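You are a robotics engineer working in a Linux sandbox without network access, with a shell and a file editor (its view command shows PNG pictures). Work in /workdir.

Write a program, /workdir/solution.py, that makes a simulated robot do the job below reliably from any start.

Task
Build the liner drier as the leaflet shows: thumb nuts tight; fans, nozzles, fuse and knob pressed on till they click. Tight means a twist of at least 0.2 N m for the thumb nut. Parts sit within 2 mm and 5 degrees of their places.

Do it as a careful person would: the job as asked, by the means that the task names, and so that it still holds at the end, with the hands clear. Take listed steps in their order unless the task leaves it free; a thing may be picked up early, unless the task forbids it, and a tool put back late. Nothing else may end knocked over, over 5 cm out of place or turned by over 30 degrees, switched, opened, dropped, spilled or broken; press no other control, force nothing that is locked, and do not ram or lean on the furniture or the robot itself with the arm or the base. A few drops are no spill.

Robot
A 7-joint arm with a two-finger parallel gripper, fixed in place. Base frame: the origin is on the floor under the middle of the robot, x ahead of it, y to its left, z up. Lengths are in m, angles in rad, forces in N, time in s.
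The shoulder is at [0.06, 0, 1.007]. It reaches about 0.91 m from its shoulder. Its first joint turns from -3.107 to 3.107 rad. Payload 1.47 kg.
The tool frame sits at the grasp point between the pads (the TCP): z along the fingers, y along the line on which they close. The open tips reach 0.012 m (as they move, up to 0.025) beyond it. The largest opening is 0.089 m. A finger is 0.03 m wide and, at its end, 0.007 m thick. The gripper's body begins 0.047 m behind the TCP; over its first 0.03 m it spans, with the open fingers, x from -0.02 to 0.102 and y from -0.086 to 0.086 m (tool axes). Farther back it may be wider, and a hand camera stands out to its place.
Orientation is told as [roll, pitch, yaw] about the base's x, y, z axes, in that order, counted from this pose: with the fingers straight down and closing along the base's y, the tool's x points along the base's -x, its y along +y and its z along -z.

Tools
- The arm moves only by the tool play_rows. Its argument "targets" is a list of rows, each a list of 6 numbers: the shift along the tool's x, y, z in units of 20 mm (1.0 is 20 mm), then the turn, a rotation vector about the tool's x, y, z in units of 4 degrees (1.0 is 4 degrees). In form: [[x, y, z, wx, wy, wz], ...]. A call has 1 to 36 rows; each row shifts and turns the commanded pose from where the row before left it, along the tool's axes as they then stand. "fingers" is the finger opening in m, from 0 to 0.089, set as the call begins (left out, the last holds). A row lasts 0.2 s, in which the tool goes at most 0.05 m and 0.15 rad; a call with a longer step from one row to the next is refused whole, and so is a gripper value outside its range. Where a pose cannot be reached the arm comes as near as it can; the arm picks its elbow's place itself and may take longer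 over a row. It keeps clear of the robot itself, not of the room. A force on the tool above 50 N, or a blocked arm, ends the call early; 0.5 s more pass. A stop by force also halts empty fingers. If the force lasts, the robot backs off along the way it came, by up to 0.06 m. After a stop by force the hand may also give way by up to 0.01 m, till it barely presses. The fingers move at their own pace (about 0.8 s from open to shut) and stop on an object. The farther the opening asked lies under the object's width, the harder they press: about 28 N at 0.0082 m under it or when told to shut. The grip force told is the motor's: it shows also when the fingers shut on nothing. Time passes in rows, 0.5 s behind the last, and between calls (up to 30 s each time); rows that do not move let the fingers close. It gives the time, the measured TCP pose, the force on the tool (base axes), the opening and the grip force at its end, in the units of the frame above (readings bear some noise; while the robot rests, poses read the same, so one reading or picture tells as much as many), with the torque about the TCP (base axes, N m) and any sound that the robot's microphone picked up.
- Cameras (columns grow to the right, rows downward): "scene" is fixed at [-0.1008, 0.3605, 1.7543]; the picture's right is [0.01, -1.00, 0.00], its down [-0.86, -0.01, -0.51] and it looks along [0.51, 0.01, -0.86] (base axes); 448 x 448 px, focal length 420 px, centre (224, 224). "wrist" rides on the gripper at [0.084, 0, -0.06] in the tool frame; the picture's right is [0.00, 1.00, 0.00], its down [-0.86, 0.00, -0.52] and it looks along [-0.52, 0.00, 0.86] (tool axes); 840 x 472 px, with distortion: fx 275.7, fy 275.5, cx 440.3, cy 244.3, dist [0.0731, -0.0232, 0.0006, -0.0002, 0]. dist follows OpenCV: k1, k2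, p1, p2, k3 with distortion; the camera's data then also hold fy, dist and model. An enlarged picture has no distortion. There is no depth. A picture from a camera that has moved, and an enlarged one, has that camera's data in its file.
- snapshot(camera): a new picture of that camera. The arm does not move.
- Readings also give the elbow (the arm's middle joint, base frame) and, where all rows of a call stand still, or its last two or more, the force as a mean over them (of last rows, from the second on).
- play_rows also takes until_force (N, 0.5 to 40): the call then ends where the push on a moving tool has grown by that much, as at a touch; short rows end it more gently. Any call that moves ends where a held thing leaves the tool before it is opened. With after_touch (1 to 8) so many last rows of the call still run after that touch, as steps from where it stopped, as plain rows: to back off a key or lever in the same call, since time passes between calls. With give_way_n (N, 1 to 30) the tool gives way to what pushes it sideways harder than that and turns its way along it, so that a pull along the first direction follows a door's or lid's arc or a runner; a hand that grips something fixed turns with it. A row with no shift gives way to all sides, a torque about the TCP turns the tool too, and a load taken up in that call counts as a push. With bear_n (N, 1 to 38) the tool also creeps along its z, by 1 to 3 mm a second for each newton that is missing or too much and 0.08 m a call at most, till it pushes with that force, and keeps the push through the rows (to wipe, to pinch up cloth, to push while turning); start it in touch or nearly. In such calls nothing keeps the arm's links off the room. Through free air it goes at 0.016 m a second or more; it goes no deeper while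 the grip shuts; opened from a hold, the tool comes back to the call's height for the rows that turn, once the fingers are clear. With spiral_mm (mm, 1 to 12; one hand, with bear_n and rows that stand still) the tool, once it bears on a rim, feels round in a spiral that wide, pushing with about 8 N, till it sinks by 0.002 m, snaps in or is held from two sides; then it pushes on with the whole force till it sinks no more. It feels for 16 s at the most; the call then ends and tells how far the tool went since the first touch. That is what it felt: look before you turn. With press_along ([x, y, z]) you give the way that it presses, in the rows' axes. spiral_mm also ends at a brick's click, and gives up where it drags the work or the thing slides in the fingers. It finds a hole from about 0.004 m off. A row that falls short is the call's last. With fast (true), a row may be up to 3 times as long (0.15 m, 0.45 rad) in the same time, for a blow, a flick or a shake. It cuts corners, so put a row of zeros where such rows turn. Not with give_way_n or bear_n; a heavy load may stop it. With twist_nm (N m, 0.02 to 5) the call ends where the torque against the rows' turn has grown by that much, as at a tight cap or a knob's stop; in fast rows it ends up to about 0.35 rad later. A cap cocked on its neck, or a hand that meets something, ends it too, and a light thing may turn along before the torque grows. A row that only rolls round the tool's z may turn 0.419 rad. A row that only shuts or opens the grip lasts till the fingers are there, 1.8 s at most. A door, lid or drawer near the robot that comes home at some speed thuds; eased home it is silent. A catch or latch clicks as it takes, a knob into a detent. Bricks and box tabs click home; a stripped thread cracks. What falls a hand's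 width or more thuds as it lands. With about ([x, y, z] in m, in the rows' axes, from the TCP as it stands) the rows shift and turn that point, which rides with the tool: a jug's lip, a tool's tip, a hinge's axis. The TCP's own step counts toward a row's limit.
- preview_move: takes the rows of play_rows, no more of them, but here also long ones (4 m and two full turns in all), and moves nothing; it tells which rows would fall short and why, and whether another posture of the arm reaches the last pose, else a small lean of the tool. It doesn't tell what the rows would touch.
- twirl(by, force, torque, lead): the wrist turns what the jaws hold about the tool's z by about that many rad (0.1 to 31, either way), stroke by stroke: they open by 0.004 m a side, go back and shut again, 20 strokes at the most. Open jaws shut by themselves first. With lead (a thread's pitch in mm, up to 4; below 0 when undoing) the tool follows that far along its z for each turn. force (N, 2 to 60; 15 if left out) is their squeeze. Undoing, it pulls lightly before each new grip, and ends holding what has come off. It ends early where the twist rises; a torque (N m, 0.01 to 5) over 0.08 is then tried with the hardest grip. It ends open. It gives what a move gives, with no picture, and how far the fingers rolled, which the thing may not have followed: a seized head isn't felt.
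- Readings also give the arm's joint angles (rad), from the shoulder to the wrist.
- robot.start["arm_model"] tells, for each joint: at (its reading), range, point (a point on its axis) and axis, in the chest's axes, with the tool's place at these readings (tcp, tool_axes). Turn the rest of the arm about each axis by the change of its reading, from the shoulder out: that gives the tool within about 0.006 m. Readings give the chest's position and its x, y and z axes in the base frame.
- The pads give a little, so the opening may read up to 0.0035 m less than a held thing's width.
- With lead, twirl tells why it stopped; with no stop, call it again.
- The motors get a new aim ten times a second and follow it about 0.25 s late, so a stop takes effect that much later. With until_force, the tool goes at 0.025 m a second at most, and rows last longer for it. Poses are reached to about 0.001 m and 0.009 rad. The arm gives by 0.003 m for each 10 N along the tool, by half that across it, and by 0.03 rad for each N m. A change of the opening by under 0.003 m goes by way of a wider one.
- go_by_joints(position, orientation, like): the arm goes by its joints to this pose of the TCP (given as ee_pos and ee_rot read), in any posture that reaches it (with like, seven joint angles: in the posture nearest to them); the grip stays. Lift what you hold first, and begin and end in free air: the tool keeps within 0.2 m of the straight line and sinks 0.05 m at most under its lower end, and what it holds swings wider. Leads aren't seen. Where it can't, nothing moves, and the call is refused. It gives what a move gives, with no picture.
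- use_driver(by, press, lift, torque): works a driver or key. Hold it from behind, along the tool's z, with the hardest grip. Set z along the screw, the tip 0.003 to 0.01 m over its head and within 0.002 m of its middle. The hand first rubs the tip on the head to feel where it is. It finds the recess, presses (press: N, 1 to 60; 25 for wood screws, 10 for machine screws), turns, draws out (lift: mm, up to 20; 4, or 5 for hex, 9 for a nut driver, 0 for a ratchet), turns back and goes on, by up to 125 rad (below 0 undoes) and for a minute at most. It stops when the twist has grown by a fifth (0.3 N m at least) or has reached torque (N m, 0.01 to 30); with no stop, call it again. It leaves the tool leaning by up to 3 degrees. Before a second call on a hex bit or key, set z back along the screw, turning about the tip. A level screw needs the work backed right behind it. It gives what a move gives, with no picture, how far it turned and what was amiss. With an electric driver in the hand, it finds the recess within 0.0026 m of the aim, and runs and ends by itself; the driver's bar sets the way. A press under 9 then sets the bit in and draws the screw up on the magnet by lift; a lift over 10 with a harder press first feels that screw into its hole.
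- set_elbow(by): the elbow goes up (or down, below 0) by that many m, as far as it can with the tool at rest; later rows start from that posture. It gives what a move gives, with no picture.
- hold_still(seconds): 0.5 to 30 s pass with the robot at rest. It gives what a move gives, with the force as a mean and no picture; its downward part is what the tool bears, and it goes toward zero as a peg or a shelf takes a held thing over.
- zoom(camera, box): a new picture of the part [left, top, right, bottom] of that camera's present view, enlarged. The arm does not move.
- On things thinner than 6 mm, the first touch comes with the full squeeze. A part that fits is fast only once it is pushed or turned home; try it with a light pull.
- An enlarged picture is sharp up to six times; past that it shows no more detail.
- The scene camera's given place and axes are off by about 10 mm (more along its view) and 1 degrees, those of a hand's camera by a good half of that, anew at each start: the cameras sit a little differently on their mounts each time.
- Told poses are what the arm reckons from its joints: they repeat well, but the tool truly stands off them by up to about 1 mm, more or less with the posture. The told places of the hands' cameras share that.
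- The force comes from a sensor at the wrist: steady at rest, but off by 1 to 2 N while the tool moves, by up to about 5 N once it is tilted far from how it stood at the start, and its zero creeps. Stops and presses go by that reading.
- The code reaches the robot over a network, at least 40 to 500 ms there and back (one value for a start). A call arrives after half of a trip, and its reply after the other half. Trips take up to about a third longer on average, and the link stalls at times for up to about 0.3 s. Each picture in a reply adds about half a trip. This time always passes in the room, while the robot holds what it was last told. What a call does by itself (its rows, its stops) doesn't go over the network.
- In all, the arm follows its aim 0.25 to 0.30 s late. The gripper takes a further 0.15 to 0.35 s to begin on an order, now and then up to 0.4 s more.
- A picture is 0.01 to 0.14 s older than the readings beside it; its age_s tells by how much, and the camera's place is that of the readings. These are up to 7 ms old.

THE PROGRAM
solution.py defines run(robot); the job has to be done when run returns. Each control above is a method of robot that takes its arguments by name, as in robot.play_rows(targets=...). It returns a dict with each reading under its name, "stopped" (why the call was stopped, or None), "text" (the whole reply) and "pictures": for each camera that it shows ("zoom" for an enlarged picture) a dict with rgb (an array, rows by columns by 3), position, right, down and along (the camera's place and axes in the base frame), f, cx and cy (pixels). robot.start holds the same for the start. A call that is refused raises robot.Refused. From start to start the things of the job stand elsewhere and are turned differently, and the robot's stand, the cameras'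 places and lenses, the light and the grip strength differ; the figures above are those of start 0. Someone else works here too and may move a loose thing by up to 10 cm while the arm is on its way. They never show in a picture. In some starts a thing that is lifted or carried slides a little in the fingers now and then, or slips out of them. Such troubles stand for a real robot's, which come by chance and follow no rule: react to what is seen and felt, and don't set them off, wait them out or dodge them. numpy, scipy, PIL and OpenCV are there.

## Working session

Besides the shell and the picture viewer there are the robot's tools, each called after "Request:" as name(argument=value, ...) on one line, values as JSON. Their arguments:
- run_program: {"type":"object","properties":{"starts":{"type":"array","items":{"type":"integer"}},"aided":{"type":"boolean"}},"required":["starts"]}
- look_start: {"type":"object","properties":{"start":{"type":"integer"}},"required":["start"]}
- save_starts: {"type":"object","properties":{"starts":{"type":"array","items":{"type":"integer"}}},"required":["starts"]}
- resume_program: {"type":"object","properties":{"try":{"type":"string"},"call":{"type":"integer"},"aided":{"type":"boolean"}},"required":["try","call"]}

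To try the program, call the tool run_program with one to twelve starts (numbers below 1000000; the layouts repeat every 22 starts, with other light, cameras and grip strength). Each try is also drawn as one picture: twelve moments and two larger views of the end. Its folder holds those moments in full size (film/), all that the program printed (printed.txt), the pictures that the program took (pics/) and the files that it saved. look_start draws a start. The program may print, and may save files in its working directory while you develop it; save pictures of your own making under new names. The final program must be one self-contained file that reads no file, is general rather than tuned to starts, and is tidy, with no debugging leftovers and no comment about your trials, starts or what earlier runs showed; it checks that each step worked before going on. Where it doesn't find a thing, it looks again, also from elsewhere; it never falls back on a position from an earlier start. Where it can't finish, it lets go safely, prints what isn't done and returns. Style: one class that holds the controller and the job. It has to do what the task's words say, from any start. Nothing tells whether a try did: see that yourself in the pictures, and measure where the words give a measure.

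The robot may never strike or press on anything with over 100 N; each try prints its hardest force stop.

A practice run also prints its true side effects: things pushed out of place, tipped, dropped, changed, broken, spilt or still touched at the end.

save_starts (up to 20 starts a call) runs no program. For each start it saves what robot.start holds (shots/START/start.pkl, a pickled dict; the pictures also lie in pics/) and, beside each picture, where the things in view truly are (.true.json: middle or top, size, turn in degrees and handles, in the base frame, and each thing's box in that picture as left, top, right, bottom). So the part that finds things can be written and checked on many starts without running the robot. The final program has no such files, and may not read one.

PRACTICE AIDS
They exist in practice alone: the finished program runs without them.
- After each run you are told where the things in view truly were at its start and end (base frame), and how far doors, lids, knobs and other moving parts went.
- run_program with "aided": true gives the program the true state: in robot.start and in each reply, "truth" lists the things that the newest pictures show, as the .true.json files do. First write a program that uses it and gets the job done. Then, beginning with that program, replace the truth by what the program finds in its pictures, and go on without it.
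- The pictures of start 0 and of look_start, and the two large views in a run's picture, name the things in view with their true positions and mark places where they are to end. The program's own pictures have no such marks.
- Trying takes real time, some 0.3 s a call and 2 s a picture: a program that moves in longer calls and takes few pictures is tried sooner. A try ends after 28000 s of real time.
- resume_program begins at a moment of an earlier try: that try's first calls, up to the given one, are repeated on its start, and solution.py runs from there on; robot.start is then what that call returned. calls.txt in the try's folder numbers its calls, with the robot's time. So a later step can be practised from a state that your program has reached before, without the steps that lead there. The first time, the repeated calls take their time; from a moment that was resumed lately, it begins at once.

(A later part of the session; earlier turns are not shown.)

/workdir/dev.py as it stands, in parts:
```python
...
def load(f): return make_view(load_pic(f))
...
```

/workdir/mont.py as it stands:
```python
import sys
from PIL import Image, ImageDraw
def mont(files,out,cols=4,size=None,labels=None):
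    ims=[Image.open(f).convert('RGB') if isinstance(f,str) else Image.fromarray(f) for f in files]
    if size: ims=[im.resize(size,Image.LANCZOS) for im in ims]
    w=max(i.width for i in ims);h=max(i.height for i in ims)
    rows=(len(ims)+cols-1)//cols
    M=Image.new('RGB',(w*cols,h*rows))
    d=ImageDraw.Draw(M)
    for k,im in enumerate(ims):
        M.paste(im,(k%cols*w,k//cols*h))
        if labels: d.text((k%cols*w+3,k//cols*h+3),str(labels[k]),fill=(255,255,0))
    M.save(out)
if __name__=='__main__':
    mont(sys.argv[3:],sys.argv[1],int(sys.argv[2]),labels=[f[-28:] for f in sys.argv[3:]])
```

```bash
cd /workdir && cat src/e_find.py src/f_map.py src/g_job.py dev.py t1.py t2.py
```

```text
# ---------------------------------------------------------------- finding things

def hues(rgb):
    """Red and blue against green, as logarithms."""
    light = np.log(rgb.astype(np.float32) + 6)
    return np.stack([light[..., 0] - light[..., 1], light[..., 2] - light[..., 1]], axis=-1)


def cast_of(rgb):
    """The hue that grey things have in this picture."""
    return np.median(hues(cv2.blur(rgb, (3, 3))).reshape(-1, 2), axis=0)


def grid_on(frame, x_range, y_range, cell):
    x, y = np.meshgrid(np.arange(*x_range, cell), np.arange(*y_range, cell))
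    return carry(frame, np.dstack([x, y, np.zeros_like(x)]))


def find_bench(view):
    """The frame midway between the two parts boards (x toward the beige one, y toward the back), and how well
    the view's colours bear that out."""
    tint = hues(cv2.blur(view.rgb, (3, 3))) - cast_of(view.rgb)
    boards = np.dstack([norm(tint - hue, axis=-1) < 0.06 for hue in ((-0.2, -0.11), (0.05, -0.14))]).astype(np.float32)
    cell, best = 0.01, (-1, None)
    gap = int(round(BOARD_SPACING / cell))
    for yaw in rad(np.arange(0, 360, 2)):
        frame = pose([0.4, 0.2, BENCH_TOP + BOARD_THICKNESS], turn(Z * yaw))
        grid = grid_on(frame, (-1, 1), (-0.7, 0.7), cell)
        cover = cv2.blur(sample(boards, project(view, grid)[0]), (25, 27))
        score = cover[:, :-gap, 0] + cover[:, gap:, 1]
        row, column = np.unravel_index(score.argmax(), score.shape)
        if score[row, column] > best[0]:
            middle = (grid[row, column] + grid[row, column + gap]) / 2
            best = score[row, column], pose(middle - Z * BOARD_THICKNESS, frame[:3, :3])
    return best[1], best[0] / 2


# ---------------------------------------------------------------- the height map of the bench

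CELL, MAP_CORNER, MAP_SIZE = 0.002, np.array([-0.9, -0.7]), (1000, 700)


def cells_of(bench, points):
    flat = (points[..., :2] - bench[:2, 3]) @ bench[:2, :2]
    index = np.clip(np.rint((flat - MAP_CORNER) / CELL).astype(int), 0, np.subtract(MAP_SIZE, 1))
    return index[..., 0], index[..., 1]


def raise_map(heights, bench, points):
    np.maximum.at(heights, cells_of(bench, points), points[:, 2].astype(np.float32))


def widened(heights, margin):
    size = 2 * int(round(margin / CELL)) + 1
    return cv2.dilate(heights, cv2.getStructuringElement(cv2.MORPH_ELLIPSE, (size, size)))


def headroom(heights, bench, tools, points):
    """For each of a stack of poses, how far the lowest of the points that it carries stays over the map."""
    world = np.einsum("nij,pj->npi", tools[:, :3, :3], points, optimize=True) + tools[:, None, :3, 3]
    return (world[..., 2] - heights[cells_of(bench, world)]).min(axis=1)


class Builder:
    def __init__(self, robot):
        self.robot = robot
        self.note(robot.start)
        self.lens = robot.start["pictures"]["wrist"]
        self.mount = inv(self.tool) @ make_view(self.lens).told
        self.correction = np.eye(4)
        self.opening = self.width

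    def note(self, reply):
        self.reply = reply
        self.tool = pose(reply["ee_pos"], Rotation.from_euler("xyz", reply["ee_rot"]).as_matrix() @ DOWN)
        self.width, self.joints = reply["grip_width"], np.array(reply["joint angles"])
        return reply

    def play(self, path, **options):
        rows, last = [], self.tool
        for target in path:
            step, last = inv(last) @ target, target
            rows.append(np.r_[step[:3, 3] / 0.02, turn_of(step) / rad(4)].tolist())
        return self.note(self.robot.play_rows(targets=rows, **options))

    def sweep(self, goal):
        start, change = arm_terms(self.tool), arm_terms(goal) - arm_terms(self.tool)
        length = norm([change[0] * max(start[1], start[1] + change[1]), change[1], change[2]])
        count = int(max(length / 0.04, (abs(change[0] + change[5]) + norm(change[3:5])) / 0.13)) + 1
        path = [tool_from(start + change * (i + 1) / count) for i in range(count)]
        for i in range(0, count, 36):
            self.play(path[i:i + 36])
        if abs(self.joints[2]) > 0.5:
            self.by_joints(goal)
        p=posture(goal[None]); e=inv(goal)@self.tool
        if norm(e[:3,3])>0.003: print('go',arm_terms(goal).round(2),'err',(norm(e[:3,3])*1000).round(1),self.joints.round(2),np.round(np.r_[p.twist,p.bend,p.roll,p.spare],2))

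    def by_joints(self, goal):
        angles = Rotation.from_matrix(goal[:3, :3] @ DOWN).as_euler("xyz")
        self.note(self.robot.go_by_joints(position=goal[:3, 3].tolist(), orientation=angles.tolist(),
                                          like=np.array(elbow_up_joints(goal)).tolist()))

    def look(self, points):
        """An enlarged picture from the hand camera that takes in the points."""
        lens, local = self.lens, carry(inv(self.tool @ self.mount @ self.correction), points)
        flat = np.clip(local[:, :2] / np.maximum(local[:, 2:], 0.01), -1.5, 1.5)
        square = np.sum(flat ** 2, axis=1, keepdims=True)
        pixels = flat * (1 + lens["dist"][0] * square + lens["dist"][1] * square ** 2) * lens["f"] + [lens["cx"], lens["cy"]]
        size = np.array(lens["rgb"].shape[1::-1])
        low, high = np.clip(pixels.min(axis=0), 0, size), np.clip(pixels.max(axis=0), 0, size)
        half = size / 2 * max(np.max((high - low) / size), 1 / 6)
        middle = np.clip((low + high) / 2, half, size - half)
        box = np.rint(np.r_[middle - half, middle + half]).astype(int).tolist()
        picture = self.robot.zoom(camera="wrist", box=box)["pictures"]["zoom"]
        view = make_view(picture, [(shape(*finger_blocks(self.width)), self.tool)])
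        view.camera, view.tool, view.width = view.told @ self.correction, self.tool, self.width
        return view

    def viewpoints(self, target, distances, slants):
        """Tool poses that the arm reaches and that show the target, with the direction of the sight line."""
        leans = [(x, -y) for y in (-0.3, 0, 0.2, 0.4, 0.6, 0.8) for x in (-0.3, 0, 0.3)]
        axes = np.array([tool_from([bearing(target), 1, 0, *lean, roll])[:3, :3]
                         for lean in leans for roll in np.linspace(-2.4, 2.4, 17)])
        tools, sights = [], []
        for distance in distances:
            for slant in slants:
                sight = axes @ [-np.sin(slant), 0, np.cos(slant)]
                stack = np.tile(np.eye(4), (len(axes), 1, 1))
                stack[:, :3, :3], stack[:, :3, 3] = axes, target - distance * sight - axes @ self.mount[:3, 3]
                tools, sights = tools + [stack], sights + [sight]
        tools, sights = np.vstack(tools), np.vstack(sights)
        arm = posture(tools)
        good = (arm.spare > 0.015) & (arm.span > 0.27) & (arm.roll < ROLL_LIMIT) & (arm.twist < 0.9) & (arm.bend > 0.3)
        good &= norm(tools[:, :2, 3] - SHOULDER[:2], axis=1) > 0.24
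        good[good] = headroom(self.wide, self.bench, tools[good], skin(finger_blocks(0.089) + hand_blocks(0.089), 0.02)) > 0.03
        return tools[good], sights[good]

    def effort(self, tools):
        return 0.5 * Rotation.from_matrix(self.tool[:3, :3].T @ tools[:, :3, :3]).magnitude() + angle_between(tools[:, :3, 2], -Z)

    def scan(self):
        views = []
        stations = np.linspace(-0.43, 0.6, 9)
        if carry(inv(self.bench), self.tool[:3, 3])[0] > 0:
            stations = stations[::-1]
        for station in stations:
            target = carry(self.bench, X * station)
            tools, sights = self.viewpoints(target, (0.4,), (0.1, 0.22))
            cost = 2 * angle_between(sights, -Z) - 3 * np.abs(tools[:, :3, 1] @ self.bench[:3, 1]) + 0.3 * self.effort(tools)
            self.sweep(tools[cost.argmin()])
            views.append(self.look(carry(self.bench, np.array([[station + x, y, 0] for x, y in ((-0.15, 0), (0.15, 0), (0, -0.27), (0, 0.27))]))))
        return views

    def gather(self):
        self.bench, score = find_bench(make_view(self.robot.start["pictures"]["scene"]))
        self.wide = np.full(MAP_SIZE, 0.86, np.float32)
        v = np.arange(MAP_SIZE[1]) * CELL + MAP_CORNER[1]
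        self.wide = np.maximum(self.wide, np.clip(0.74 + (v - 0.17) * 2.5, 0, 1.1)[None].astype(np.float32))
        t=arm_terms(self.tool); home=tool_from([t[0],0.42,1.08,0,0,np.clip(t[5],-1.5,1.5)])
        self.by_joints(home)
        views = self.scan()
        b = self.robot.start["truth"][0]
        base = pose([*b["centre"][:2], 0.785], turn(Z * rad(b["yaw"])))
        cal = []
        for roll, lean, slant in ((2.2, 0, .4), (0.8, 0.45, .45), (-0.8, 0, .4), (-2.2, 0.3, .4)):
            tools, sights = self.viewpoints(base[:3, 3], (0.25,), (slant,))
            terms = np.array([arm_terms(t) for t in tools])
            self.sweep(tools[(np.abs(terms[:, 5] - roll) + 2 * norm(terms[:, 3:5] - [0, -lean], axis=1)).argmin()])
            cal.append(self.look(carry(base, np.array([[x, y, 0] for x in (-0.125, 0.125) for y in (-0.06, 0.06)]))))
        self.play([self.tool] * 5, fingers=0.03)
        fing = self.look(carry(self.tool, skin(finger_blocks(0.03)[:4], 0.01)))
        import pickle
        pickle.dump(dict(views=views, cal=cal, fing=fing, bench=self.bench, base=base, mount=self.mount, truth=self.robot.start["truth"], start=self.robot.start), open("data.pkl", "wb"))


def run(robot):
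    Builder(robot).gather()
import glob,json,sys,os,pickle,time
from PIL import Image
_src=sorted(glob.glob('/workdir/src/*.py'))
for _f in _src: exec(compile(open(_f).read(),_f,'exec'),globals())
from mont import mont
np.set_printoptions(precision=4,suppress=True,linewidth=170)
def load_pic(f):
    d=json.load(open(f.replace('.png','.json'))); d['rgb']=np.array(Image.open(f).convert('RGB')); return d
def load(f): return make_view(load_pic(f))
def draw(view,bodies,spread=0.25,img=None,up=1,screens=()):
    im=view.rgb.copy() if img is None else img
    if up!=1: im=cv2.resize(im,None,fx=up,fy=up,interpolation=cv2.INTER_CUBIC)
    for form,place in bodies:
        e=visible_edges(form,place,view,screens)
        if len(e)<1: continue
        pts,off,ac,w=match_edges(view,place,e,spread*MM)
        px=(project(view,pts)[0]+.5)*up-.5
        for p,k in zip(px,w): cv2.circle(im,(int(p[0]*16),int(p[1]*16)),16,(0,255,0) if k>.4 else (255,0,255),-1,cv2.LINE_AA,4)
    return im
def crop(view,im,P,half,size=400,up=1):
    px,d=project(view,np.array(P)); h=half*view.f/d*up; px=px*up
    M=np.array([[size/2/h,0,size/2-px[0]*size/2/h],[0,size/2/h,size/2-px[1]*size/2/h]])
    return cv2.warpAffine(im,M,(size,size),flags=cv2.INTER_CUBIC)
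def fit_dims(make,dims,free,groups,spreads=(1,.5,.3,.2,.15),hold=(0.02,)*3+(1,)*3):
    """groups: list of [pose, views]; alternates with a joint solve on dims (mm)."""
    dims=dict(dims)
    for sp in spreads:
      for it in range(3):
        form=make(**dims); n=len(free); N=n+6*len(groups); H=np.zeros((N,N)); g=np.zeros(N)
        H[:n,:n]=np.eye(n)/1.0**2
        forms=[make(**{**dims,k:dims[k]+1e-4}) for k in free]
        for gi,G in enumerate(groups):
            s=slice(n+6*gi,n+6*gi+6); H[s,s]+=np.diag(1/np.square(hold))
            for v in G[1]:
                eye=carry(inv(G[0]),v.camera[:3,3])
                al=lambda f:np.vstack([f.edges]+[outline(x,eye) for x in f.solids if x.profile is not None])
                E=al(form); ok=inside(v,project(v,carry(G[0],E[:,:3]))[0])&~hidden(carry(G[0],E[:,:3]+.15*MM*E[:,6:]),v.camera[:3,3],[(form,G[0])]+v.screens)
                if ok.sum()<5: continue
                pts,off,ac,w=match_edges(v,G[0],E[ok],sp*MM)
                J=np.zeros((len(pts),N)); J[:,s]=np.c_[ac,np.cross(pts-G[0][:3,3],ac)]
                for k,f in enumerate(forms):
                    E2=al(f)
                    if len(E2)==len(E): J[:,k]=np.sum(((E2[ok,:3]-E[ok,:3])/1e-4)@G[0][:3,:3].T*ac,1)
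                W=J.T*w/(2*sp*MM)**2; H+=W@J; g+=W@off
        d=np.linalg.solve(H,g)
        for k,name in enumerate(free): dims[name]+=d[k]
        for gi,G in enumerate(groups): G[0]=nudged(G[0],d[n+6*gi:n+6*gi+6])
    sd=np.sqrt(np.diag(np.linalg.inv(H))[:n])
    print({k:(round(float(dims[k]),2),round(float(s),2)) for k,s in zip(free,sd)})
    return dims
from dev import *
fs=sorted(glob.glob('runs/006_start9/pics/*zoom.png'))
V=[load(f) for f in fs[:14]]
G=pickle.load(open('v/G.pkl','rb'))
def calib(V,poses,idx):
    def res(x):
        fixm=nudged(np.eye(4),x[:6]); B=nudged(poses[idx[0]],x[6:12]); out=[]
        for i in idx:
            Bi=V[i].told@fixm@inv(V[i].told)@poses[i]
            out+=list((Bi[:3,3]-B[:3,3])/0.0004)+list(turn_of(Bi@inv(B))/0.002)
        return np.array(out)
    s=least_squares(res,np.zeros(12),loss='soft_l1',x_scale=1e-3)
    return nudged(np.eye(4),s.x[:6]),nudged(poses[idx[0]],s.x[6:12]),s
F,B,s=calib(V,[g[0] for g in G],[0,3,4,8,9,10,11,12,13])
print(s.x[:6],B[:3,3],np.degrees(turn_of(B)))
def base(wx,wy,ro,ri,ch,wr,sx,sr,sh,sc,fx,fy,fr,kx,ky,kr,kh,ly,lw,lt,W,H):
    s=[block((-145,145),(-W,W),(-H,0))]; m=[circle(fr,(-fx,fy,0)),rectangle((-lw,lw),(ly-lt,ly+lt),0)]
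    for k in (-1,1):
        s+=[turned([(ro,0.12),(ro,ch),(ri,ch),(ri,0.12)],(k*wx,wy,0)),turned([(0,0.12),(sr,0.12),(sr,sh-1.2),(sr-sc,sh),(0,sh)],(k*sx,wy,0))]
        m+=[circle(wr,(k*wx,wy,0))]
    s+=[turned([(0,0.12),(kr,0.12),(kr,kh-1),(kr-.9,kh),(0,kh)],(kx,ky,0))]
    return shape(*s,marks=m)
D=dict(wx=100.1,wy=0,ro=23.1,ri=18.4,ch=7,wr=14.5,sx=26,sr=3.01,sh=26.5,sc=1,fx=35,fy=-58,fr=5.5,kx=35,ky=-58,kr=3.01,kh=12.1,ly=60,lw=35.6,lt=6.8,W=80.1,H=20)
for v in V: v.camera=v.told@F
G=[[B.copy(),[v]] for v in V]
D=fit_dims(base,D,list(D),G,spreads=(1,.6,.4,.3,.2))
poses=[v.told@inv(v.camera)@g[0] for v,g in zip(V,G)]
F,B,s=calib(V,poses,list(range(14)))
print(s.x[:6],B[:3,3],np.degrees(turn_of(B))); print(s.fun.reshape(-1,6)*[.4,.4,.4,2,2,2])
pickle.dump(F,open('v/F9.pkl','wb'))
ims=[]
for i in (7,13):
    im=draw(V[i],[(base(**D),G[i][0])],up=3)
    for P,h in (((-100,0,0),.028),((25,0,15),.028),((35,-58,5),.028),((-100,-80,-20),.05)):
        ims.append(crop(V[i],im,carry(G[i][0],np.array(P)*MM),h,400,3))
mont(ims,'v/a.png',4)
from dev import *
fs=sorted(glob.glob('runs/005_start9/pics/*zoom.png'))
F=pickle.load(open('v/F9.pkl','rb'))
V=[load(f) for f in fs]
for v in V: v.camera=v.told@F
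names='barrel filter fuse fan bar duct motor knob nut nozzle'.split()
M={}
M['barrel']=(lambda sr,sh,g,ri,sd,rb,H,c:shape(turned([(sr,0),(sr,sh),(27,sh),(27,g),(27,H-c),(27-c,H),(ri,H),(ri,H-sd),(rb,H-sd),(rb,0)])),dict(sr=23.3,sh=10.1,g=26,ri=23.7,sd=10.1,rb=19.5,H=36,c=.6),[0.007,0.584,0.748],0)
M['duct']=(lambda t,R,ri,H,c:shape(turned([(33,0),(33,t),(R,t),(R,H-c),(R-c,H),(ri,H),(ri,0)])),dict(t=4.1,R=27,ri=24,H=66,c=.5),[0.581,0.247,0.748],0)
M['nozzle']=(lambda sr,sh,h1,r2,h2,ri,r1:shape(turned([(sr,0),(sr,sh),(27,sh),(27,h1),(r1,h1+.3),(r2,h2),(ri,h2),(20,h1),(20,0)])),dict(sr=23.3,sh=9.1,h1=24.3,r2=17,h2=60,ri=13.5,r1=26.5),[0.515,0.023,0.748],0)
M['motor']=(lambda b0,b1,h,c,sr,H:shape(turned([(0,0),(14,0),(14,b0),(14,b1),(14,h-c),(14-c,h),(sr,h),(sr,H-.8),(sr-.8,H),(0,H)])),dict(b0=23.5,b1=33.7,h=38,c=1,sr=2,H=50),[0.558,0.149,0.748],0)
M['fan']=(lambda h,ri,hr,hh,ht,H:shape(turned([(21,0),(21,h),(ri,h),(ri,0)]),turned([(0,0),(hr,0),(hr,hh),(ht,H),(0,H)])),dict(h=12.1,ri=19.3,hr=8.1,hh=13.1,ht=6.1,H=16),[0.269,0.295,0.74],0)
M['nut']=(lambda R,r,H:shape(turned([(R,0),(R,H),(r,H),(r,0)])),dict(R=12.9,r=3.5,H=12.1),[0.57,0.069,0.748],0)
M['knob']=(lambda R,h,r,h2,r2,H:shape(turned([(0,0),(R,0),(R,h),(r,h),(r,h2),(r2,H),(0,H)])),dict(R=13.1,h=13.1,r=12.5,h2=16,r2=11.5,H=17),[0.653,0.091,0.748],0)
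M['fuse']=(lambda r,h0,h,R,c,H:shape(turned([(0,0),(r,0),(r,h0),(r,h),(R,h),(R,H-c),(R-c,H),(0,H)])),dict(r=5.1,h0=5,h=16.1,R=9.1,c=1,H=30.3),[0.133,0.452,0.748],0)
M['bar']=(lambda w,H,r,hx:shape(block((-71.4,71.4),(-w,w),(0,H)),marks=[circle(r,(k*hx,0,H)) for k in (-1,1)]),dict(w=11,H=8.6,r=3.6,hx=26),[0.324,0.144,0.74],-64)
M['filter']=(lambda w,H,a,b:shape(block((-35,35),(-w,w),(0,H)),marks=[rectangle((-a,a),(-b,b),H)]),dict(w=20.9,H=12.1,a=30.1,b=14),[0.073,0.525,0.748],-41)
ims=[]
for i,n in enumerate(names):
    make,D,p,yaw=M[n]; vs=V[2*i:2*i+2]
    r=fit(make(**D),pose(p,turn(Z*rad(yaw))),vs,(2,1,.5),hold=(.002,)*3+(.001,.001,.05))
    G=[[r.pose,vs]]
    D=fit_dims(make,D,list(D),G,spreads=(1,.6,.4,.3),hold=(.002,)*3+(.0002,.0002,.05))
    print(n,G[0][0][:3,3],p)
    G=[[G[0][0].copy(),[v]] for v in vs]
    D=fit_dims(make,D,list(D),G,spreads=(.3,.2,.15),hold=(.0001,)*3+(.0002,.0002,.001))
    for v,g in zip(vs,G):
        f=make(**D); ims.append(crop(v,draw(v,[(f,g[0])],up=2),carry(g[0],f.middle),min(f.radius*.85,.05),380,2))
mont(ims,'v/a.png',5)
```

View /workdir/start0/pics/000_scene.png

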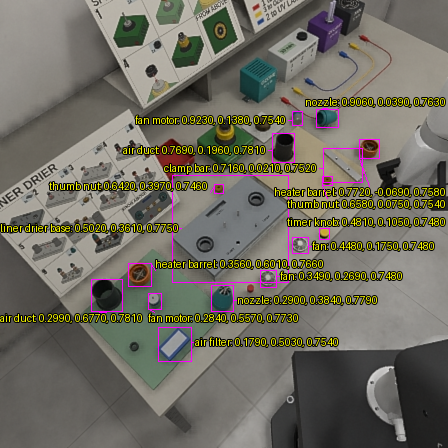

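```bash
cd /workdir && ls runs runs/010_start0 runs/010_start0/pics && cat runs/010_start0/calls.txt | head -50 && python3 -c "
import json
t=json.load(open('shots/0/pics/000_scene.true.json'))
print(json.dumps(t)[:5000])
"
```

```text
runs:
002_start1
003_start9
004_start9
005_start9
006_start9
007_start9
008_start9
009_start0
009_start8
010_start0
010_start1
010_start2
010_start7

runs/010_start0:
calls.txt
data.pkl
film
film.png
pics
printed.txt
solution.py

runs/010_start0/pics:
000_scene.json
000_scene.png
000_wrist.json
000_wrist.png
004_zoom.json
004_zoom.png
006_zoom.json
006_zoom.png
008_zoom.json
008_zoom.png
010_zoom.json
010_zoom.png
013_zoom.json
013_zoom.png
015_zoom.json
015_zoom.png
017_zoom.json
017_zoom.png
019_zoom.json
019_zoom.png
022_zoom.json
022_zoom.png
026_zoom.json
026_zoom.png
028_zoom.json
028_zoom.png
031_zoom.json
031_zoom.png
033_zoom.json
033_zoom.png
036_zoom.json
036_zoom.png
1 2.5 s go_by_joints
2 6.9 s play_rows
3 7.0 s zoom
4 8.4 s play_rows
5 8.5 s zoom
6 10.2 s play_rows
7 10.2 s zoom
8 11.5 s play_rows
9 11.6 s zoom
10 13.1 s play_rows
11 13.1 s zoom
12 14.6 s play_rows
13 14.7 s zoom
14 16.2 s play_rows
15 16.2 s zoom
16 17.7 s play_rows
17 17.8 s zoom
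18 19.1 s play_rows
19 19.1 s zoom
20 25.2 s play_rows
21 26.3 s set_elbow
22 26.4 s zoom
23 29.7 s play_rows
24 29.7 s zoom
25 33.8 s play_rows
26 33.9 s zoom
27 36.8 s play_rows
28 36.8 s zoom
29 39.5 s play_rows
30 39.6 s zoom
{"time_s": 0.0, "things": [{"name": "liner drier base", "centre": [0.502, 0.361, 0.775], "size": [0.29, 0.16, 0.071], "yaw": -45.0, "tilt": 0, "foot_top_z": [0.74, 0.811], "box": [172, 175, 288, 282]}, {"name": "fan motor", "centre": [0.284, 0.557, 0.773], "size": [0.028, 0.028, 0.05], "yaw": -26.0, "tilt": 0, "foot_top_z": [0.748, 0.798], "box": [148, 293, 161, 309]}, {"name": "air duct", "centre": [0.299, 0.677, 0.781], "size": [0.066, 0.066, 0.066], "yaw": -131.0, "tilt": 0, "foot_top_z": [0.748, 0.814], "box": [91, 279, 122, 311]}, {"name": "heater barrel", "centre": [0.356, 0.601, 0.766], "size": [0.054, 0.054, 0.036], "yaw": -26.0, "tilt": 0, "foot_top_z": [0.748, 0.784], "box": [128, 263, 151, 286]}, {"name": "fan motor", "centre": [0.923, 0.138, 0.754], "size": [0.028, 0.028, 0.05], "yaw": 89.0, "tilt": 90, "foot_top_z": [0.737, 0.77], "box": [292, 111, 302, 125]}, {"name": "air duct", "centre": [0.769, 0.196, 0.781], "size": [0.066, 0.066, 0.066], "yaw": -45.0, "tilt": 0, "foot_top_z": [0.748, 0.814], "box": [272, 133, 294, 162]}, {"name": "heater barrel", "centre": [0.772, -0.069, 0.758], "size": [0.054, 0.054, 0.036], "yaw": -72.0, "tilt": 0, "foot_top_z": [0.74, 0.776], "box": [359, 139, 379, 158]}, {"name": "clamp bar", "centre": [0.716, 0.021, 0.752], "size": [0.143, 0.022, 0.009], "yaw": 36.0, "tilt": 0, "foot_top_z": [0.748, 0.757], "box": [323, 148, 362, 182]}, {"name": "air filter", "centre": [0.179, 0.503, 0.754], "size": [0.07, 0.012, 0.042], "yaw": -43.0, "tilt": 90, "foot_top_z": [0.748, 0.76], "box": [158, 327, 191, 361]},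 {"name": "fan", "centre": [0.448, 0.175, 0.748], "size": [0.042, 0.042, 0.016], "yaw": -93.0, "tilt": 0, "foot_top_z": [0.74, 0.756], "box": [292, 237, 308, 253]}, {"name": "nozzle", "centre": [0.29, 0.384, 0.779], "size": [0.054, 0.054, 0.069], "yaw": 124.0, "tilt": 16, "foot_top_z": [0.737, 0.821], "box": [211, 285, 233, 311]}, {"name": "thumb nut", "centre": [0.642, 0.397, 0.746], "size": [0.027, 0.027, 0.012], "yaw": -116.0, "tilt": 0, "foot_top_z": [0.74, 0.752], "box": [214, 184, 223, 193]}, {"name": "fan", "centre": [0.349, 0.269, 0.748], "size": [0.042, 0.042, 0.016], "yaw": 9.0, "tilt": 0, "foot_top_z": [0.74, 0.756], "box": [260, 270, 276, 287]}, {"name": "nozzle", "centre": [0.906, 0.039, 0.763], "size": [0.054, 0.054, 0.069], "yaw": -42.0, "tilt": 105, "foot_top_z": [0.725, 0.801], "box": [316, 109, 338, 127]}, {"name": "thumb nut", "centre": [0.658, 0.075, 0.754], "size": [0.027, 0.027, 0.012], "yaw": -67.0, "tilt": 0, "foot_top_z": [0.748, 0.76], "box": [322, 176, 332, 185]}, {"name": "timer knob", "centre": [0.481, 0.105, 0.748], "size": [0.027, 0.027, 0.017], "yaw": 173.0, "tilt": 0, "foot_top_z": [0.74, 0.757], "box": [319, 228, 329, 239]}]}
```

Request:
run_program(starts=[3,4,5,6,10,11,15,16,19], aided=true)

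```text
start 3: the program ran to its end; ended at 48 s after 32 calls; force stops 0; side effects: none; picture: runs/011_start3/film.png
truly, at the start (base frame, m): liner drier base middle [0.431, 0.361, 0.775], turned -45.0 degrees; fan motor middle [0.211, 0.761, 0.765], turned 146.0 degrees; air duct middle [0.267, 0.627, 0.781], turned -45.0 degrees; heater barrel middle [0.154, 0.614, 0.766], turned 31.0 degrees; fan motor middle [0.529, 0.066, 0.773], turned 104.0 degrees; air duct middle [0.68, 0.039, 0.781], turned 45.0 degrees; heater barrel middle [0.501, 0.153, 0.766], turned -14.0 degrees; clamp bar middle [0.529, -0.02, 0.744], turned -38.0 degrees; air filter middle [0.118, 0.507, 0.754], turned -45.0 degrees; fan middle [0.236, 0.31, 0.748], turned -141.0 degrees; nozzle middle [0.015, 0.466, 0.774], turned -73.0 degrees; thumb nut middle [0.472, 0.483, 0.746], turned -31.0 degrees; fan middle [0.339, 0.261, 0.748], turned -122.0 degrees; nozzle middle [0.788, 0.086, 0.779], turned -33.0 degrees; thumb nut middle [0.611, 0.35, 0.746], turned -28.0 degrees; timer knob middle [0.383, 0.174, 0.748], turned 119.0 degrees
truly, at the end (base frame, m): liner drier base middle [0.431, 0.361, 0.775], turned -45.0 degrees; heater barrel middle [0.154, 0.614, 0.766], turned 31.0 degrees; fan motor middle [0.529, 0.066, 0.773], turned 104.0 degrees; air duct middle [0.68, 0.039, 0.781], turned 45.0 degrees; heater barrel middle [0.501, 0.153, 0.766], turned -14.0 degrees; clamp bar middle [0.529, -0.02, 0.744], turned -38.0 degrees; air filter middle [0.118, 0.507, 0.754], turned -45.0 degrees; fan middle [0.236, 0.31, 0.748], turned -141.0 degrees; nozzle middle [0.015, 0.466, 0.774], turned -73.0 degrees; thumb nut middle [0.472, 0.483, 0.746],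 turned -31.0 degrees; fan middle [0.339, 0.261, 0.748], turned -122.0 degrees; nozzle middle [0.788, 0.086, 0.779], turned -33.0 degrees; thumb nut middle [0.611, 0.35, 0.746], turned -28.0 degrees; timer knob middle [0.383, 0.174, 0.748], turned 119.0 degrees; fuse carrier middle [0.088, 0.586, 0.763], turned 78.0 degrees; spindle thumb nut middle [0.728, 0.375, 0.849], turned -45.0 degrees

start 4: the program ran to its end; ended at 51 s after 31 calls; force stops 0; side effects: none; picture: runs/011_start4/film.png
truly, at the start (base frame, m): liner drier base middle [0.442, 0.356, 0.775], turned -44.0 degrees; fan motor middle [0.248, 0.445, 0.773], turned 130.0 degrees; air duct middle [0.251, 0.614, 0.781], turned -47.0 degrees; heater barrel middle [0.262, 0.324, 0.758], turned 132.0 degrees; fan motor middle [0.805, -0.004, 0.765], turned -160.0 degrees; air duct middle [0.644, -0.006, 0.781], turned 64.0 degrees; heater barrel middle [0.636, 0.139, 0.766], turned -44.0 degrees; clamp bar middle [0.375, 0.199, 0.744], turned 163.0 degrees; air filter middle [0.099, 0.5, 0.754], turned -47.0 degrees; fan middle [0.217, 0.386, 0.751], turned -31.0 degrees; nozzle middle [0.2, 0.734, 0.779], turned -19.0 degrees; thumb nut middle [0.388, 0.599, 0.746], turned 174.0 degrees; fan middle [0.584, 0.209, 0.756], turned -97.0 degrees; nozzle middle [0.566, 0.048, 0.782], turned 168.0 degrees; thumb nut middle [0.511, 0.099, 0.754], turned -176.0 degrees; timer knob middle [0.72, 0.197, 0.756], turned 139.0 degrees
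truly, at the end (base frame, m): liner drier base middle [0.442, 0.356, 0.775], turned -44.0 degrees; fan motor middle [0.248, 0.445, 0.773], turned 130.0 degrees; air duct middle [0.251, 0.614, 0.781], turned -47.0 degrees; heater barrel middle [0.262, 0.324, 0.758], turned 132.0 degrees; air duct middle [0.644, -0.006, 0.781], turned 64.0 degrees; heater barrel middle [0.636, 0.139, 0.766], turned -44.0 degrees; clamp bar middle [0.375, 0.199, 0.744], turned 163.0 degrees; air filter middle [0.099, 0.5, 0.754], turned -47.0 degrees; fan middle [0.217, 0.386, 0.751], turned -31.0 degrees; nozzle middle [0.2, 0.734, 0.779], turned -19.0 degrees; thumb nut middle [0.388, 0.599, 0.746], turned 174.0 degrees; fan middle [0.584, 0.209, 0.756], turned -97.0 degrees; nozzle middle [0.566, 0.048, 0.782], turned 168.0 degrees; thumb nut middle [0.511, 0.099, 0.754], turned -176.0 degrees; fuse carrier middle [0.193, 0.531, 0.763], turned 39.0 degrees; spindle thumb nut middle [0.728, 0.375, 0.849], turned -45.0 degrees

start 5: the program ran to its end; ended at 41 s after 30 calls; force stops 0; side effects: none; picture: runs/011_start5/film.png
truly, at the start (base frame, m): liner drier base middle [0.431, 0.431, 0.775], turned -45.0 degrees; fan motor middle [0.313, 0.571, 0.773], turned -89.0 degrees; air duct middle [0.229, 0.69, 0.781], turned 80.0 degrees; heater barrel middle [0.082, 0.517, 0.758], turned -53.0 degrees; fan motor middle [0.803, 0.199, 0.773], turned 172.0 degrees; air duct middle [0.697, 0.25, 0.781], turned 43.0 degrees; heater barrel middle [0.343, 0.295, 0.758], turned 60.0 degrees; clamp bar middle [0.601, 0.075, 0.752], turned 159.0 degrees; air filter middle [0.118, 0.578, 0.754], turned -45.0 degrees; fan middle [0.33, 0.72, 0.751],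 turned -105.0 degrees; nozzle middle [0.039, 0.612, 0.782], turned -33.0 degrees; thumb nut middle [0.24, 0.379, 0.746], turned 13.0 degrees; fan middle [0.578, 0.294, 0.756], turned 91.0 degrees; nozzle middle [0.739, 0.075, 0.774], turned -73.0 degrees; thumb nut middle [0.598, 0.46, 0.746], turned -112.0 degrees; timer knob middle [0.55, 0.226, 0.756], turned 126.0 degrees
truly, at the end (base frame, m): liner drier base middle [0.431, 0.431, 0.775], turned -45.0 degrees; fan motor middle [0.313, 0.571, 0.773], turned -89.0 degrees; air duct middle [0.229, 0.69, 0.781], turned 80.0 degrees; heater barrel middle [0.082, 0.517, 0.758], turned -53.0 degrees; air duct middle [0.697, 0.25, 0.781], turned 43.0 degrees; heater barrel middle [0.343, 0.295, 0.758], turned 60.0 degrees; clamp bar middle [0.601, 0.075, 0.752], turned 159.0 degrees; air filter middle [0.118, 0.578, 0.754], turned -45.0 degrees; fan middle [0.33, 0.72, 0.751], turned -105.0 degrees; nozzle middle [0.039, 0.612, 0.782], turned -33.0 degrees; thumb nut middle [0.24, 0.379, 0.746], turned 13.0 degrees; fan middle [0.578, 0.294, 0.756], turned 91.0 degrees; nozzle middle [0.739, 0.075, 0.774], turned -73.0 degrees; thumb nut middle [0.598, 0.46, 0.746], turned -112.0 degrees; timer knob middle [0.55, 0.226, 0.756], turned 126.0 degrees; fuse carrier middle [0.086, 0.717, 0.755], turned -3.0 degrees

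start 6: the program ran to its end; ended at 41 s after 30 calls; force stops 0; side effects: none; picture: runs/011_start6/film.png
truly, at the start (base frame, m): liner drier base middle [0.431, 0.29, 0.775], turned -45.0 degrees; fan motor middle [0.258, 0.293, 0.765], turned 78.0 degrees; air duct middle [0.282, 0.427, 0.781], turned 31.0 degrees; heater barrel middle [0.229, 0.672, 0.764], turned 109.0 degrees; fan motor middle [0.54, 0.011, 0.773], turned 28.0 degrees; air duct middle [0.774, 0.117, 0.781], turned -131.0 degrees; heater barrel middle [0.391, 0.08, 0.758], turned 121.0 degrees; clamp bar middle [0.613, -0.097, 0.752], turned 3.0 degrees; air filter middle [0.125, 0.436, 0.754], turned -43.0 degrees; fan middle [0.553, 0.351, 0.748], turned -17.0 degrees; nozzle middle [0.215, 0.357, 0.782], turned 29.0 degrees; thumb nut middle [0.106, 0.353, 0.746], turned 51.0 degrees; fan middle [0.338, 0.148, 0.748], turned 103.0 degrees; nozzle middle [0.776, -0.097, 0.774], turned -173.0 degrees; thumb nut middle [0.81, 0.012, 0.746], turned 160.0 degrees; timer knob middle [0.533, 0.093, 0.756], turned 93.0 degrees
truly, at the end (base frame, m): liner drier base middle [0.431, 0.29, 0.775], turned -45.0 degrees; fan motor middle [0.258, 0.293, 0.765], turned 78.0 degrees; air duct middle [0.282, 0.427, 0.781], turned 31.0 degrees; heater barrel middle [0.229, 0.672, 0.764], turned 109.0 degrees; fan motor middle [0.54, 0.011, 0.773], turned 28.0 degrees; air duct middle [0.774, 0.117, 0.781], turned -131.0 degrees; heater barrel middle [0.391, 0.08, 0.758], turned 121.0 degrees; clamp bar middle [0.613, -0.097, 0.752], turned 3.0 degrees; air filter middle [0.125, 0.436, 0.754], turned -43.0 degrees; fan middle [0.553, 0.351, 0.748], turned -17.0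 degrees; nozzle middle [0.215, 0.357, 0.782], turned 29.0 degrees; thumb nut middle [0.106, 0.353, 0.746], turned 51.0 degrees; fan middle [0.338, 0.148, 0.748], turned 103.0 degrees; nozzle middle [0.776, -0.097, 0.774], turned -173.0 degrees; timer knob middle [0.533, 0.093, 0.756], turned 93.0 degrees; fuse carrier middle [0.011, 0.45, 0.755], turned -62.0 degrees

start 10: the program ran to its end; ended at 46 s after 30 calls; force stops 0; side effects: none; picture: runs/011_start10/film.png
truly, at the start (base frame, m): liner drier base middle [0.544, 0.311, 0.775], turned -42.0 degrees; fan motor middle [0.401, 0.612, 0.773], turned 178.0 degrees; air duct middle [0.363, 0.271, 0.773], turned 174.0 degrees; heater barrel middle [0.327, 0.541, 0.766], turned 9.0 degrees; fan motor middle [0.781, 0.027, 0.773], turned -50.0 degrees; air duct middle [0.804, 0.161, 0.781], turned -45.0 degrees; heater barrel middle [0.722, 0.132, 0.766], turned -144.0 degrees; clamp bar middle [0.73, 0.303, 0.749], turned 144.0 degrees; air filter middle [0.224, 0.472, 0.754], turned -45.0 degrees; fan middle [0.148, 0.498, 0.756], turned -126.0 degrees; nozzle middle [0.333, 0.68, 0.782], turned -51.0 degrees; thumb nut middle [0.257, 0.344, 0.746], turned 5.0 degrees; fan middle [0.497, 0.12, 0.748], turned 17.0 degrees; nozzle middle [0.923, 0.113, 0.779], turned -61.0 degrees; thumb nut middle [0.691, -0.098, 0.746], turned 71.0 degrees; timer knob middle [0.691, 0.059, 0.756], turned -48.0 degrees
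truly, at the end (base frame, m): liner drier base middle [0.544, 0.311, 0.775], turned -42.0 degrees; fan motor middle [0.401, 0.612, 0.773], turned 178.0 degrees; air duct middle [0.363, 0.271, 0.773], turned 174.0 degrees; heater barrel middle [0.327, 0.541, 0.766], turned 9.0 degrees; fan motor middle [0.781, 0.027, 0.773], turned -50.0 degrees; air duct middle [0.804, 0.161, 0.781], turned -45.0 degrees; heater barrel middle [0.722, 0.132, 0.766], turned -144.0 degrees; clamp bar middle [0.73, 0.303, 0.749], turned 144.0 degrees; air filter middle [0.224, 0.472, 0.754], turned -45.0 degrees; fan middle [0.148, 0.498, 0.756], turned -126.0 degrees; nozzle middle [0.333, 0.68, 0.782], turned -51.0 degrees; thumb nut middle [0.257, 0.344, 0.746], turned 5.0 degrees; fan middle [0.497, 0.12, 0.748], turned 17.0 degrees; thumb nut middle [0.691, -0.098, 0.746], turned 71.0 degrees; timer knob middle [0.691, 0.059, 0.756], turned -48.0 degrees; fuse carrier middle [0.18, 0.595, 0.755], turned -132.0 degrees

start 11: the program ran to its end; ended at 38 s after 31 calls; force stops 0; side effects: none; picture: runs/011_start11/film.png
truly, at the start (base frame, m): liner drier base middle [0.536, 0.033, 0.775], turned 18.0 degrees; fan motor middle [0.358, 0.258, 0.765], turned 149.0 degrees; air duct middle [0.626, 0.343, 0.781], turned -89.0 degrees; heater barrel middle [0.532, 0.342, 0.766], turned -89.0 degrees; fan motor middle [0.376, -0.302, 0.765], turned -51.0 degrees; air duct middle [0.571, -0.239, 0.781], turned -68.0 degrees; heater barrel middle [0.469, -0.321, 0.766], turned -67.0 degrees; clamp bar middle [0.419, -0.173, 0.752], turned -117.0 degrees; air filter middle [0.436, 0.361, 0.754], turned -89.0 degrees; fan middle [0.448, 0.493,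 0.748], turned -63.0 degrees; nozzle middle [0.593, 0.43, 0.782], turned -89.0 degrees; thumb nut middle [0.7, 0.391, 0.746], turned -137.0 degrees; fan middle [0.558, -0.467, 0.748], turned -34.0 degrees; nozzle middle [0.635, -0.395, 0.779], turned 71.0 degrees; thumb nut middle [0.679, -0.171, 0.752], turned 162.0 degrees; timer knob middle [0.454, -0.418, 0.748], turned -115.0 degrees
truly, at the end (base frame, m): liner drier base middle [0.536, 0.033, 0.775], turned 18.0 degrees; fan motor middle [0.358, 0.258, 0.765], turned 149.0 degrees; air duct middle [0.626, 0.343, 0.781], turned -89.0 degrees; heater barrel middle [0.532, 0.342, 0.766], turned -89.0 degrees; fan motor middle [0.376, -0.302, 0.765], turned -51.0 degrees; air duct middle [0.571, -0.239, 0.781], turned -68.0 degrees; heater barrel middle [0.469, -0.321, 0.766], turned -67.0 degrees; clamp bar middle [0.419, -0.173, 0.752], turned -117.0 degrees; air filter middle [0.436, 0.361, 0.754], turned -89.0 degrees; fan middle [0.448, 0.493, 0.748], turned -63.0 degrees; nozzle middle [0.593, 0.43, 0.782], turned -89.0 degrees; thumb nut middle [0.7, 0.391, 0.746], turned -137.0 degrees; fan middle [0.558, -0.467, 0.748], turned -34.0 degrees; thumb nut middle [0.679, -0.171, 0.752], turned 162.0 degrees; timer knob middle [0.454, -0.418, 0.748], turned -115.0 degrees; fuse carrier middle [0.481, 0.341, 0.763], turned 177.0 degrees

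start 15: the program ran to its end; ended at 48 s after 31 calls; force stops 0; side effects: none; picture: runs/011_start15/film.png
truly, at the start (base frame, m): liner drier base middle [0.537, 0.255, 0.775], turned -45.0 degrees; fan motor middle [0.513, 0.114, 0.765], turned -16.0 degrees; air duct middle [0.402, 0.569, 0.779], turned -49.0 degrees; heater barrel middle [0.371, 0.423, 0.766], turned -10.0 degrees; fan motor middle [0.844, 0.004, 0.773], turned -114.0 degrees; air duct middle [0.696, 0.331, 0.773], turned -172.0 degrees; heater barrel middle [0.6, -0.072, 0.758], turned -44.0 degrees; clamp bar middle [0.87, 0.085, 0.752], turned -64.0 degrees; air filter middle [0.224, 0.401, 0.754], turned -45.0 degrees; fan middle [0.336, 0.616, 0.756], turned 83.0 degrees; nozzle middle [0.274, 0.494, 0.782], turned 89.0 degrees; thumb nut middle [0.463, 0.446, 0.754], turned 99.0 degrees; fan middle [0.776, 0.028, 0.756], turned 93.0 degrees; nozzle middle [0.917, -0.112, 0.774], turned 17.0 degrees; thumb nut middle [0.718, -0.064, 0.754], turned -167.0 degrees; timer knob middle [0.542, 0.046, 0.748], turned -158.0 degrees
truly, at the end (base frame, m): liner drier base middle [0.537, 0.255, 0.775], turned -45.0 degrees; fan motor middle [0.513, 0.114, 0.765], turned -16.0 degrees; air duct middle [0.402, 0.569, 0.779], turned -49.0 degrees; heater barrel middle [0.371, 0.423, 0.766], turned -10.0 degrees; fan motor middle [0.844, 0.004, 0.773], turned -114.0 degrees; air duct middle [0.696, 0.331, 0.773], turned -172.0 degrees; heater barrel middle [0.6, -0.072, 0.758], turned -44.0 degrees; clamp bar middle [0.87, 0.085, 0.752], turned -64.0 degrees; air filter middle [0.224, 0.401, 0.754], turned -45.0 degrees; fan middle [0.336, 0.616, 0.756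], turned 83.0 degrees; nozzle middle [0.274, 0.494, 0.782], turned 89.0 degrees; thumb nut middle [0.463, 0.446, 0.754], turned 99.0 degrees; fan middle [0.776, 0.028, 0.756], turned 93.0 degrees; nozzle middle [0.917, -0.112, 0.774], turned 17.0 degrees; thumb nut middle [0.718, -0.064, 0.754], turned -167.0 degrees; timer knob middle [0.542, 0.046, 0.748], turned -158.0 degrees

start 16: the program ran to its end; ended at 56 s after 31 calls; force stops 0; side effects: none; picture: runs/011_start16/film.png
truly, at the start (base frame, m): liner drier base middle [0.537, 0.325, 0.775], turned -45.0 degrees; fan motor middle [0.434, 0.16, 0.765], turned 165.0 degrees; air duct middle [0.34, 0.295, 0.773], turned 41.0 degrees; heater barrel middle [0.372, 0.491, 0.766], turned 128.0 degrees; fan motor middle [0.729, 0.308, 0.765], turned -50.0 degrees; air duct middle [0.742, 0.166, 0.781], turned 169.0 degrees; heater barrel middle [0.577, 0.051, 0.763], turned -164.0 degrees; clamp bar middle [0.843, -0.064, 0.749], turned -72.0 degrees; air filter middle [0.224, 0.472, 0.754], turned -45.0 degrees; fan middle [0.587, 0.467, 0.748], turned -40.0 degrees; nozzle middle [0.388, 0.634, 0.782], turned -5.0 degrees; thumb nut middle [0.719, 0.394, 0.746], turned 74.0 degrees; fan middle [0.496, 0.132, 0.748], turned 119.0 degrees; nozzle middle [0.901, 0.057, 0.779], turned 50.0 degrees; thumb nut middle [0.736, -0.129, 0.746], turned 119.0 degrees; timer knob middle [0.718, 0.013, 0.756], turned -67.0 degrees
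truly, at the end (base frame, m): liner drier base middle [0.537, 0.325, 0.775], turned -45.0 degrees; fan motor middle [0.434, 0.16, 0.765], turned 165.0 degrees; air duct middle [0.34, 0.295, 0.773], turned 41.0 degrees; heater barrel middle [0.372, 0.491, 0.766], turned 128.0 degrees; fan motor middle [0.729, 0.308, 0.765], turned -50.0 degrees; air duct middle [0.742, 0.166, 0.781], turned 169.0 degrees; heater barrel middle [0.577, 0.051, 0.763], turned -164.0 degrees; clamp bar middle [0.843, -0.064, 0.749], turned -72.0 degrees; air filter middle [0.224, 0.472, 0.754], turned -45.0 degrees; fan middle [0.587, 0.467, 0.748], turned -40.0 degrees; nozzle middle [0.388, 0.634, 0.782], turned -5.0 degrees; thumb nut middle [0.719, 0.394, 0.746], turned 74.0 degrees; fan middle [0.496, 0.132, 0.748], turned 119.0 degrees; nozzle middle [0.901, 0.057, 0.779], turned 50.0 degrees; thumb nut middle [0.736, -0.129, 0.746], turned 119.0 degrees; timer knob middle [0.718, 0.013, 0.756], turned -67.0 degrees

start 19: the program ran to its end; ended at 61 s after 32 calls; force stops 0; side effects: none; picture: runs/011_start19/film.png
truly, at the start (base frame, m): liner drier base middle [0.373, 0.354, 0.775], turned 44.0 degrees; fan motor middle [0.307, 0.509, 0.773], turned 88.0 degrees; air duct middle [0.214, 0.6, 0.781], turned -39.0 degrees; heater barrel middle [0.024, 0.544, 0.763], turned 36.0 degrees; fan motor middle [0.697, 0.185, 0.773], turned -117.0 degrees; air duct middle [0.633, 0.237, 0.781], turned 140.0 degrees; heater barrel middle [0.457, 0.075, 0.762], turned 32.0 degrees; clamp bar middle [0.627, 0.016, 0.752], turned 13.0 degrees; air filter middle [0.118, 0.507, 0.754], turned -45.0 degrees; fan middle [0.233, 0.478, 0.756], turned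 114.0 degrees; nozzle middle [0.155, 0.672, 0.782], turned 74.0 degrees; thumb nut middle [0.199, 0.343, 0.746], turned 149.0 degrees; fan middle [0.579, 0.462, 0.748], turned -36.0 degrees; nozzle middle [0.885, 0.162, 0.763], turned -22.0 degrees; thumb nut middle [0.794, 0.022, 0.746], turned 60.0 degrees; timer knob middle [0.501, 0.225, 0.748], turned -81.0 degrees
truly, at the end (base frame, m): liner drier base middle [0.373, 0.354, 0.775], turned 44.0 degrees; fan motor middle [0.307, 0.509, 0.773], turned 88.0 degrees; air duct middle [0.214, 0.6, 0.781], turned -39.0 degrees; heater barrel middle [0.024, 0.544, 0.763], turned 36.0 degrees; fan motor middle [0.697, 0.185, 0.773], turned -117.0 degrees; air duct middle [0.633, 0.237, 0.781], turned 140.0 degrees; heater barrel middle [0.457, 0.075, 0.762], turned 32.0 degrees; clamp bar middle [0.627, 0.016, 0.752], turned 13.0 degrees; air filter middle [0.118, 0.507, 0.754], turned -45.0 degrees; fan middle [0.233, 0.478, 0.756], turned 114.0 degrees; nozzle middle [0.155, 0.672, 0.782], turned 74.0 degrees; thumb nut middle [0.199, 0.343, 0.746], turned 149.0 degrees; fan middle [0.579, 0.462, 0.748], turned -36.0 degrees; timer knob middle [0.501, 0.225, 0.748], turned -81.0 degrees; fuse carrier middle [0.323, 0.682, 0.755], turned 145.0 degrees; green parts board middle [0.202, 0.562, 0.749], turned -45.0 degrees
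```

```bash
cd /workdir && cat >> dev.py <<'EOF'
import types
class _U(pickle.Unpickler):
    def find_class(s,m,n):
        return super().find_class(m,n)
def datasets():
    D={}
    for f in sorted(glob.glob('/workdir/runs/0*_start*/data.pkl')):
        D[int(f.split('_start')[1].split('/')[0])]=f
    return dict(sorted(D.items()))
def get(n): return pickle.load(open(datasets()[n],'rb'))
EOF
cat > t5.py <<'EOF'
from dev import *
print(list(datasets()))
d=get(0)
mont([d['views'][i].rgb for i in (1,3,6,8)],'v/a.png',2,size=840) if 0 else None
ims=[d['views'][i].rgb for i in (0,3,5,7)]
Image.fromarray(np.vstack([np.hstack(ims[:2]),np.hstack(ims[2:])])).save('v/a.png')
EOF
python3 t5.py
```

```text
[0, 1, 2, 3, 4, 5, 6, 7, 8, 10, 11, 15, 16, 19]
```

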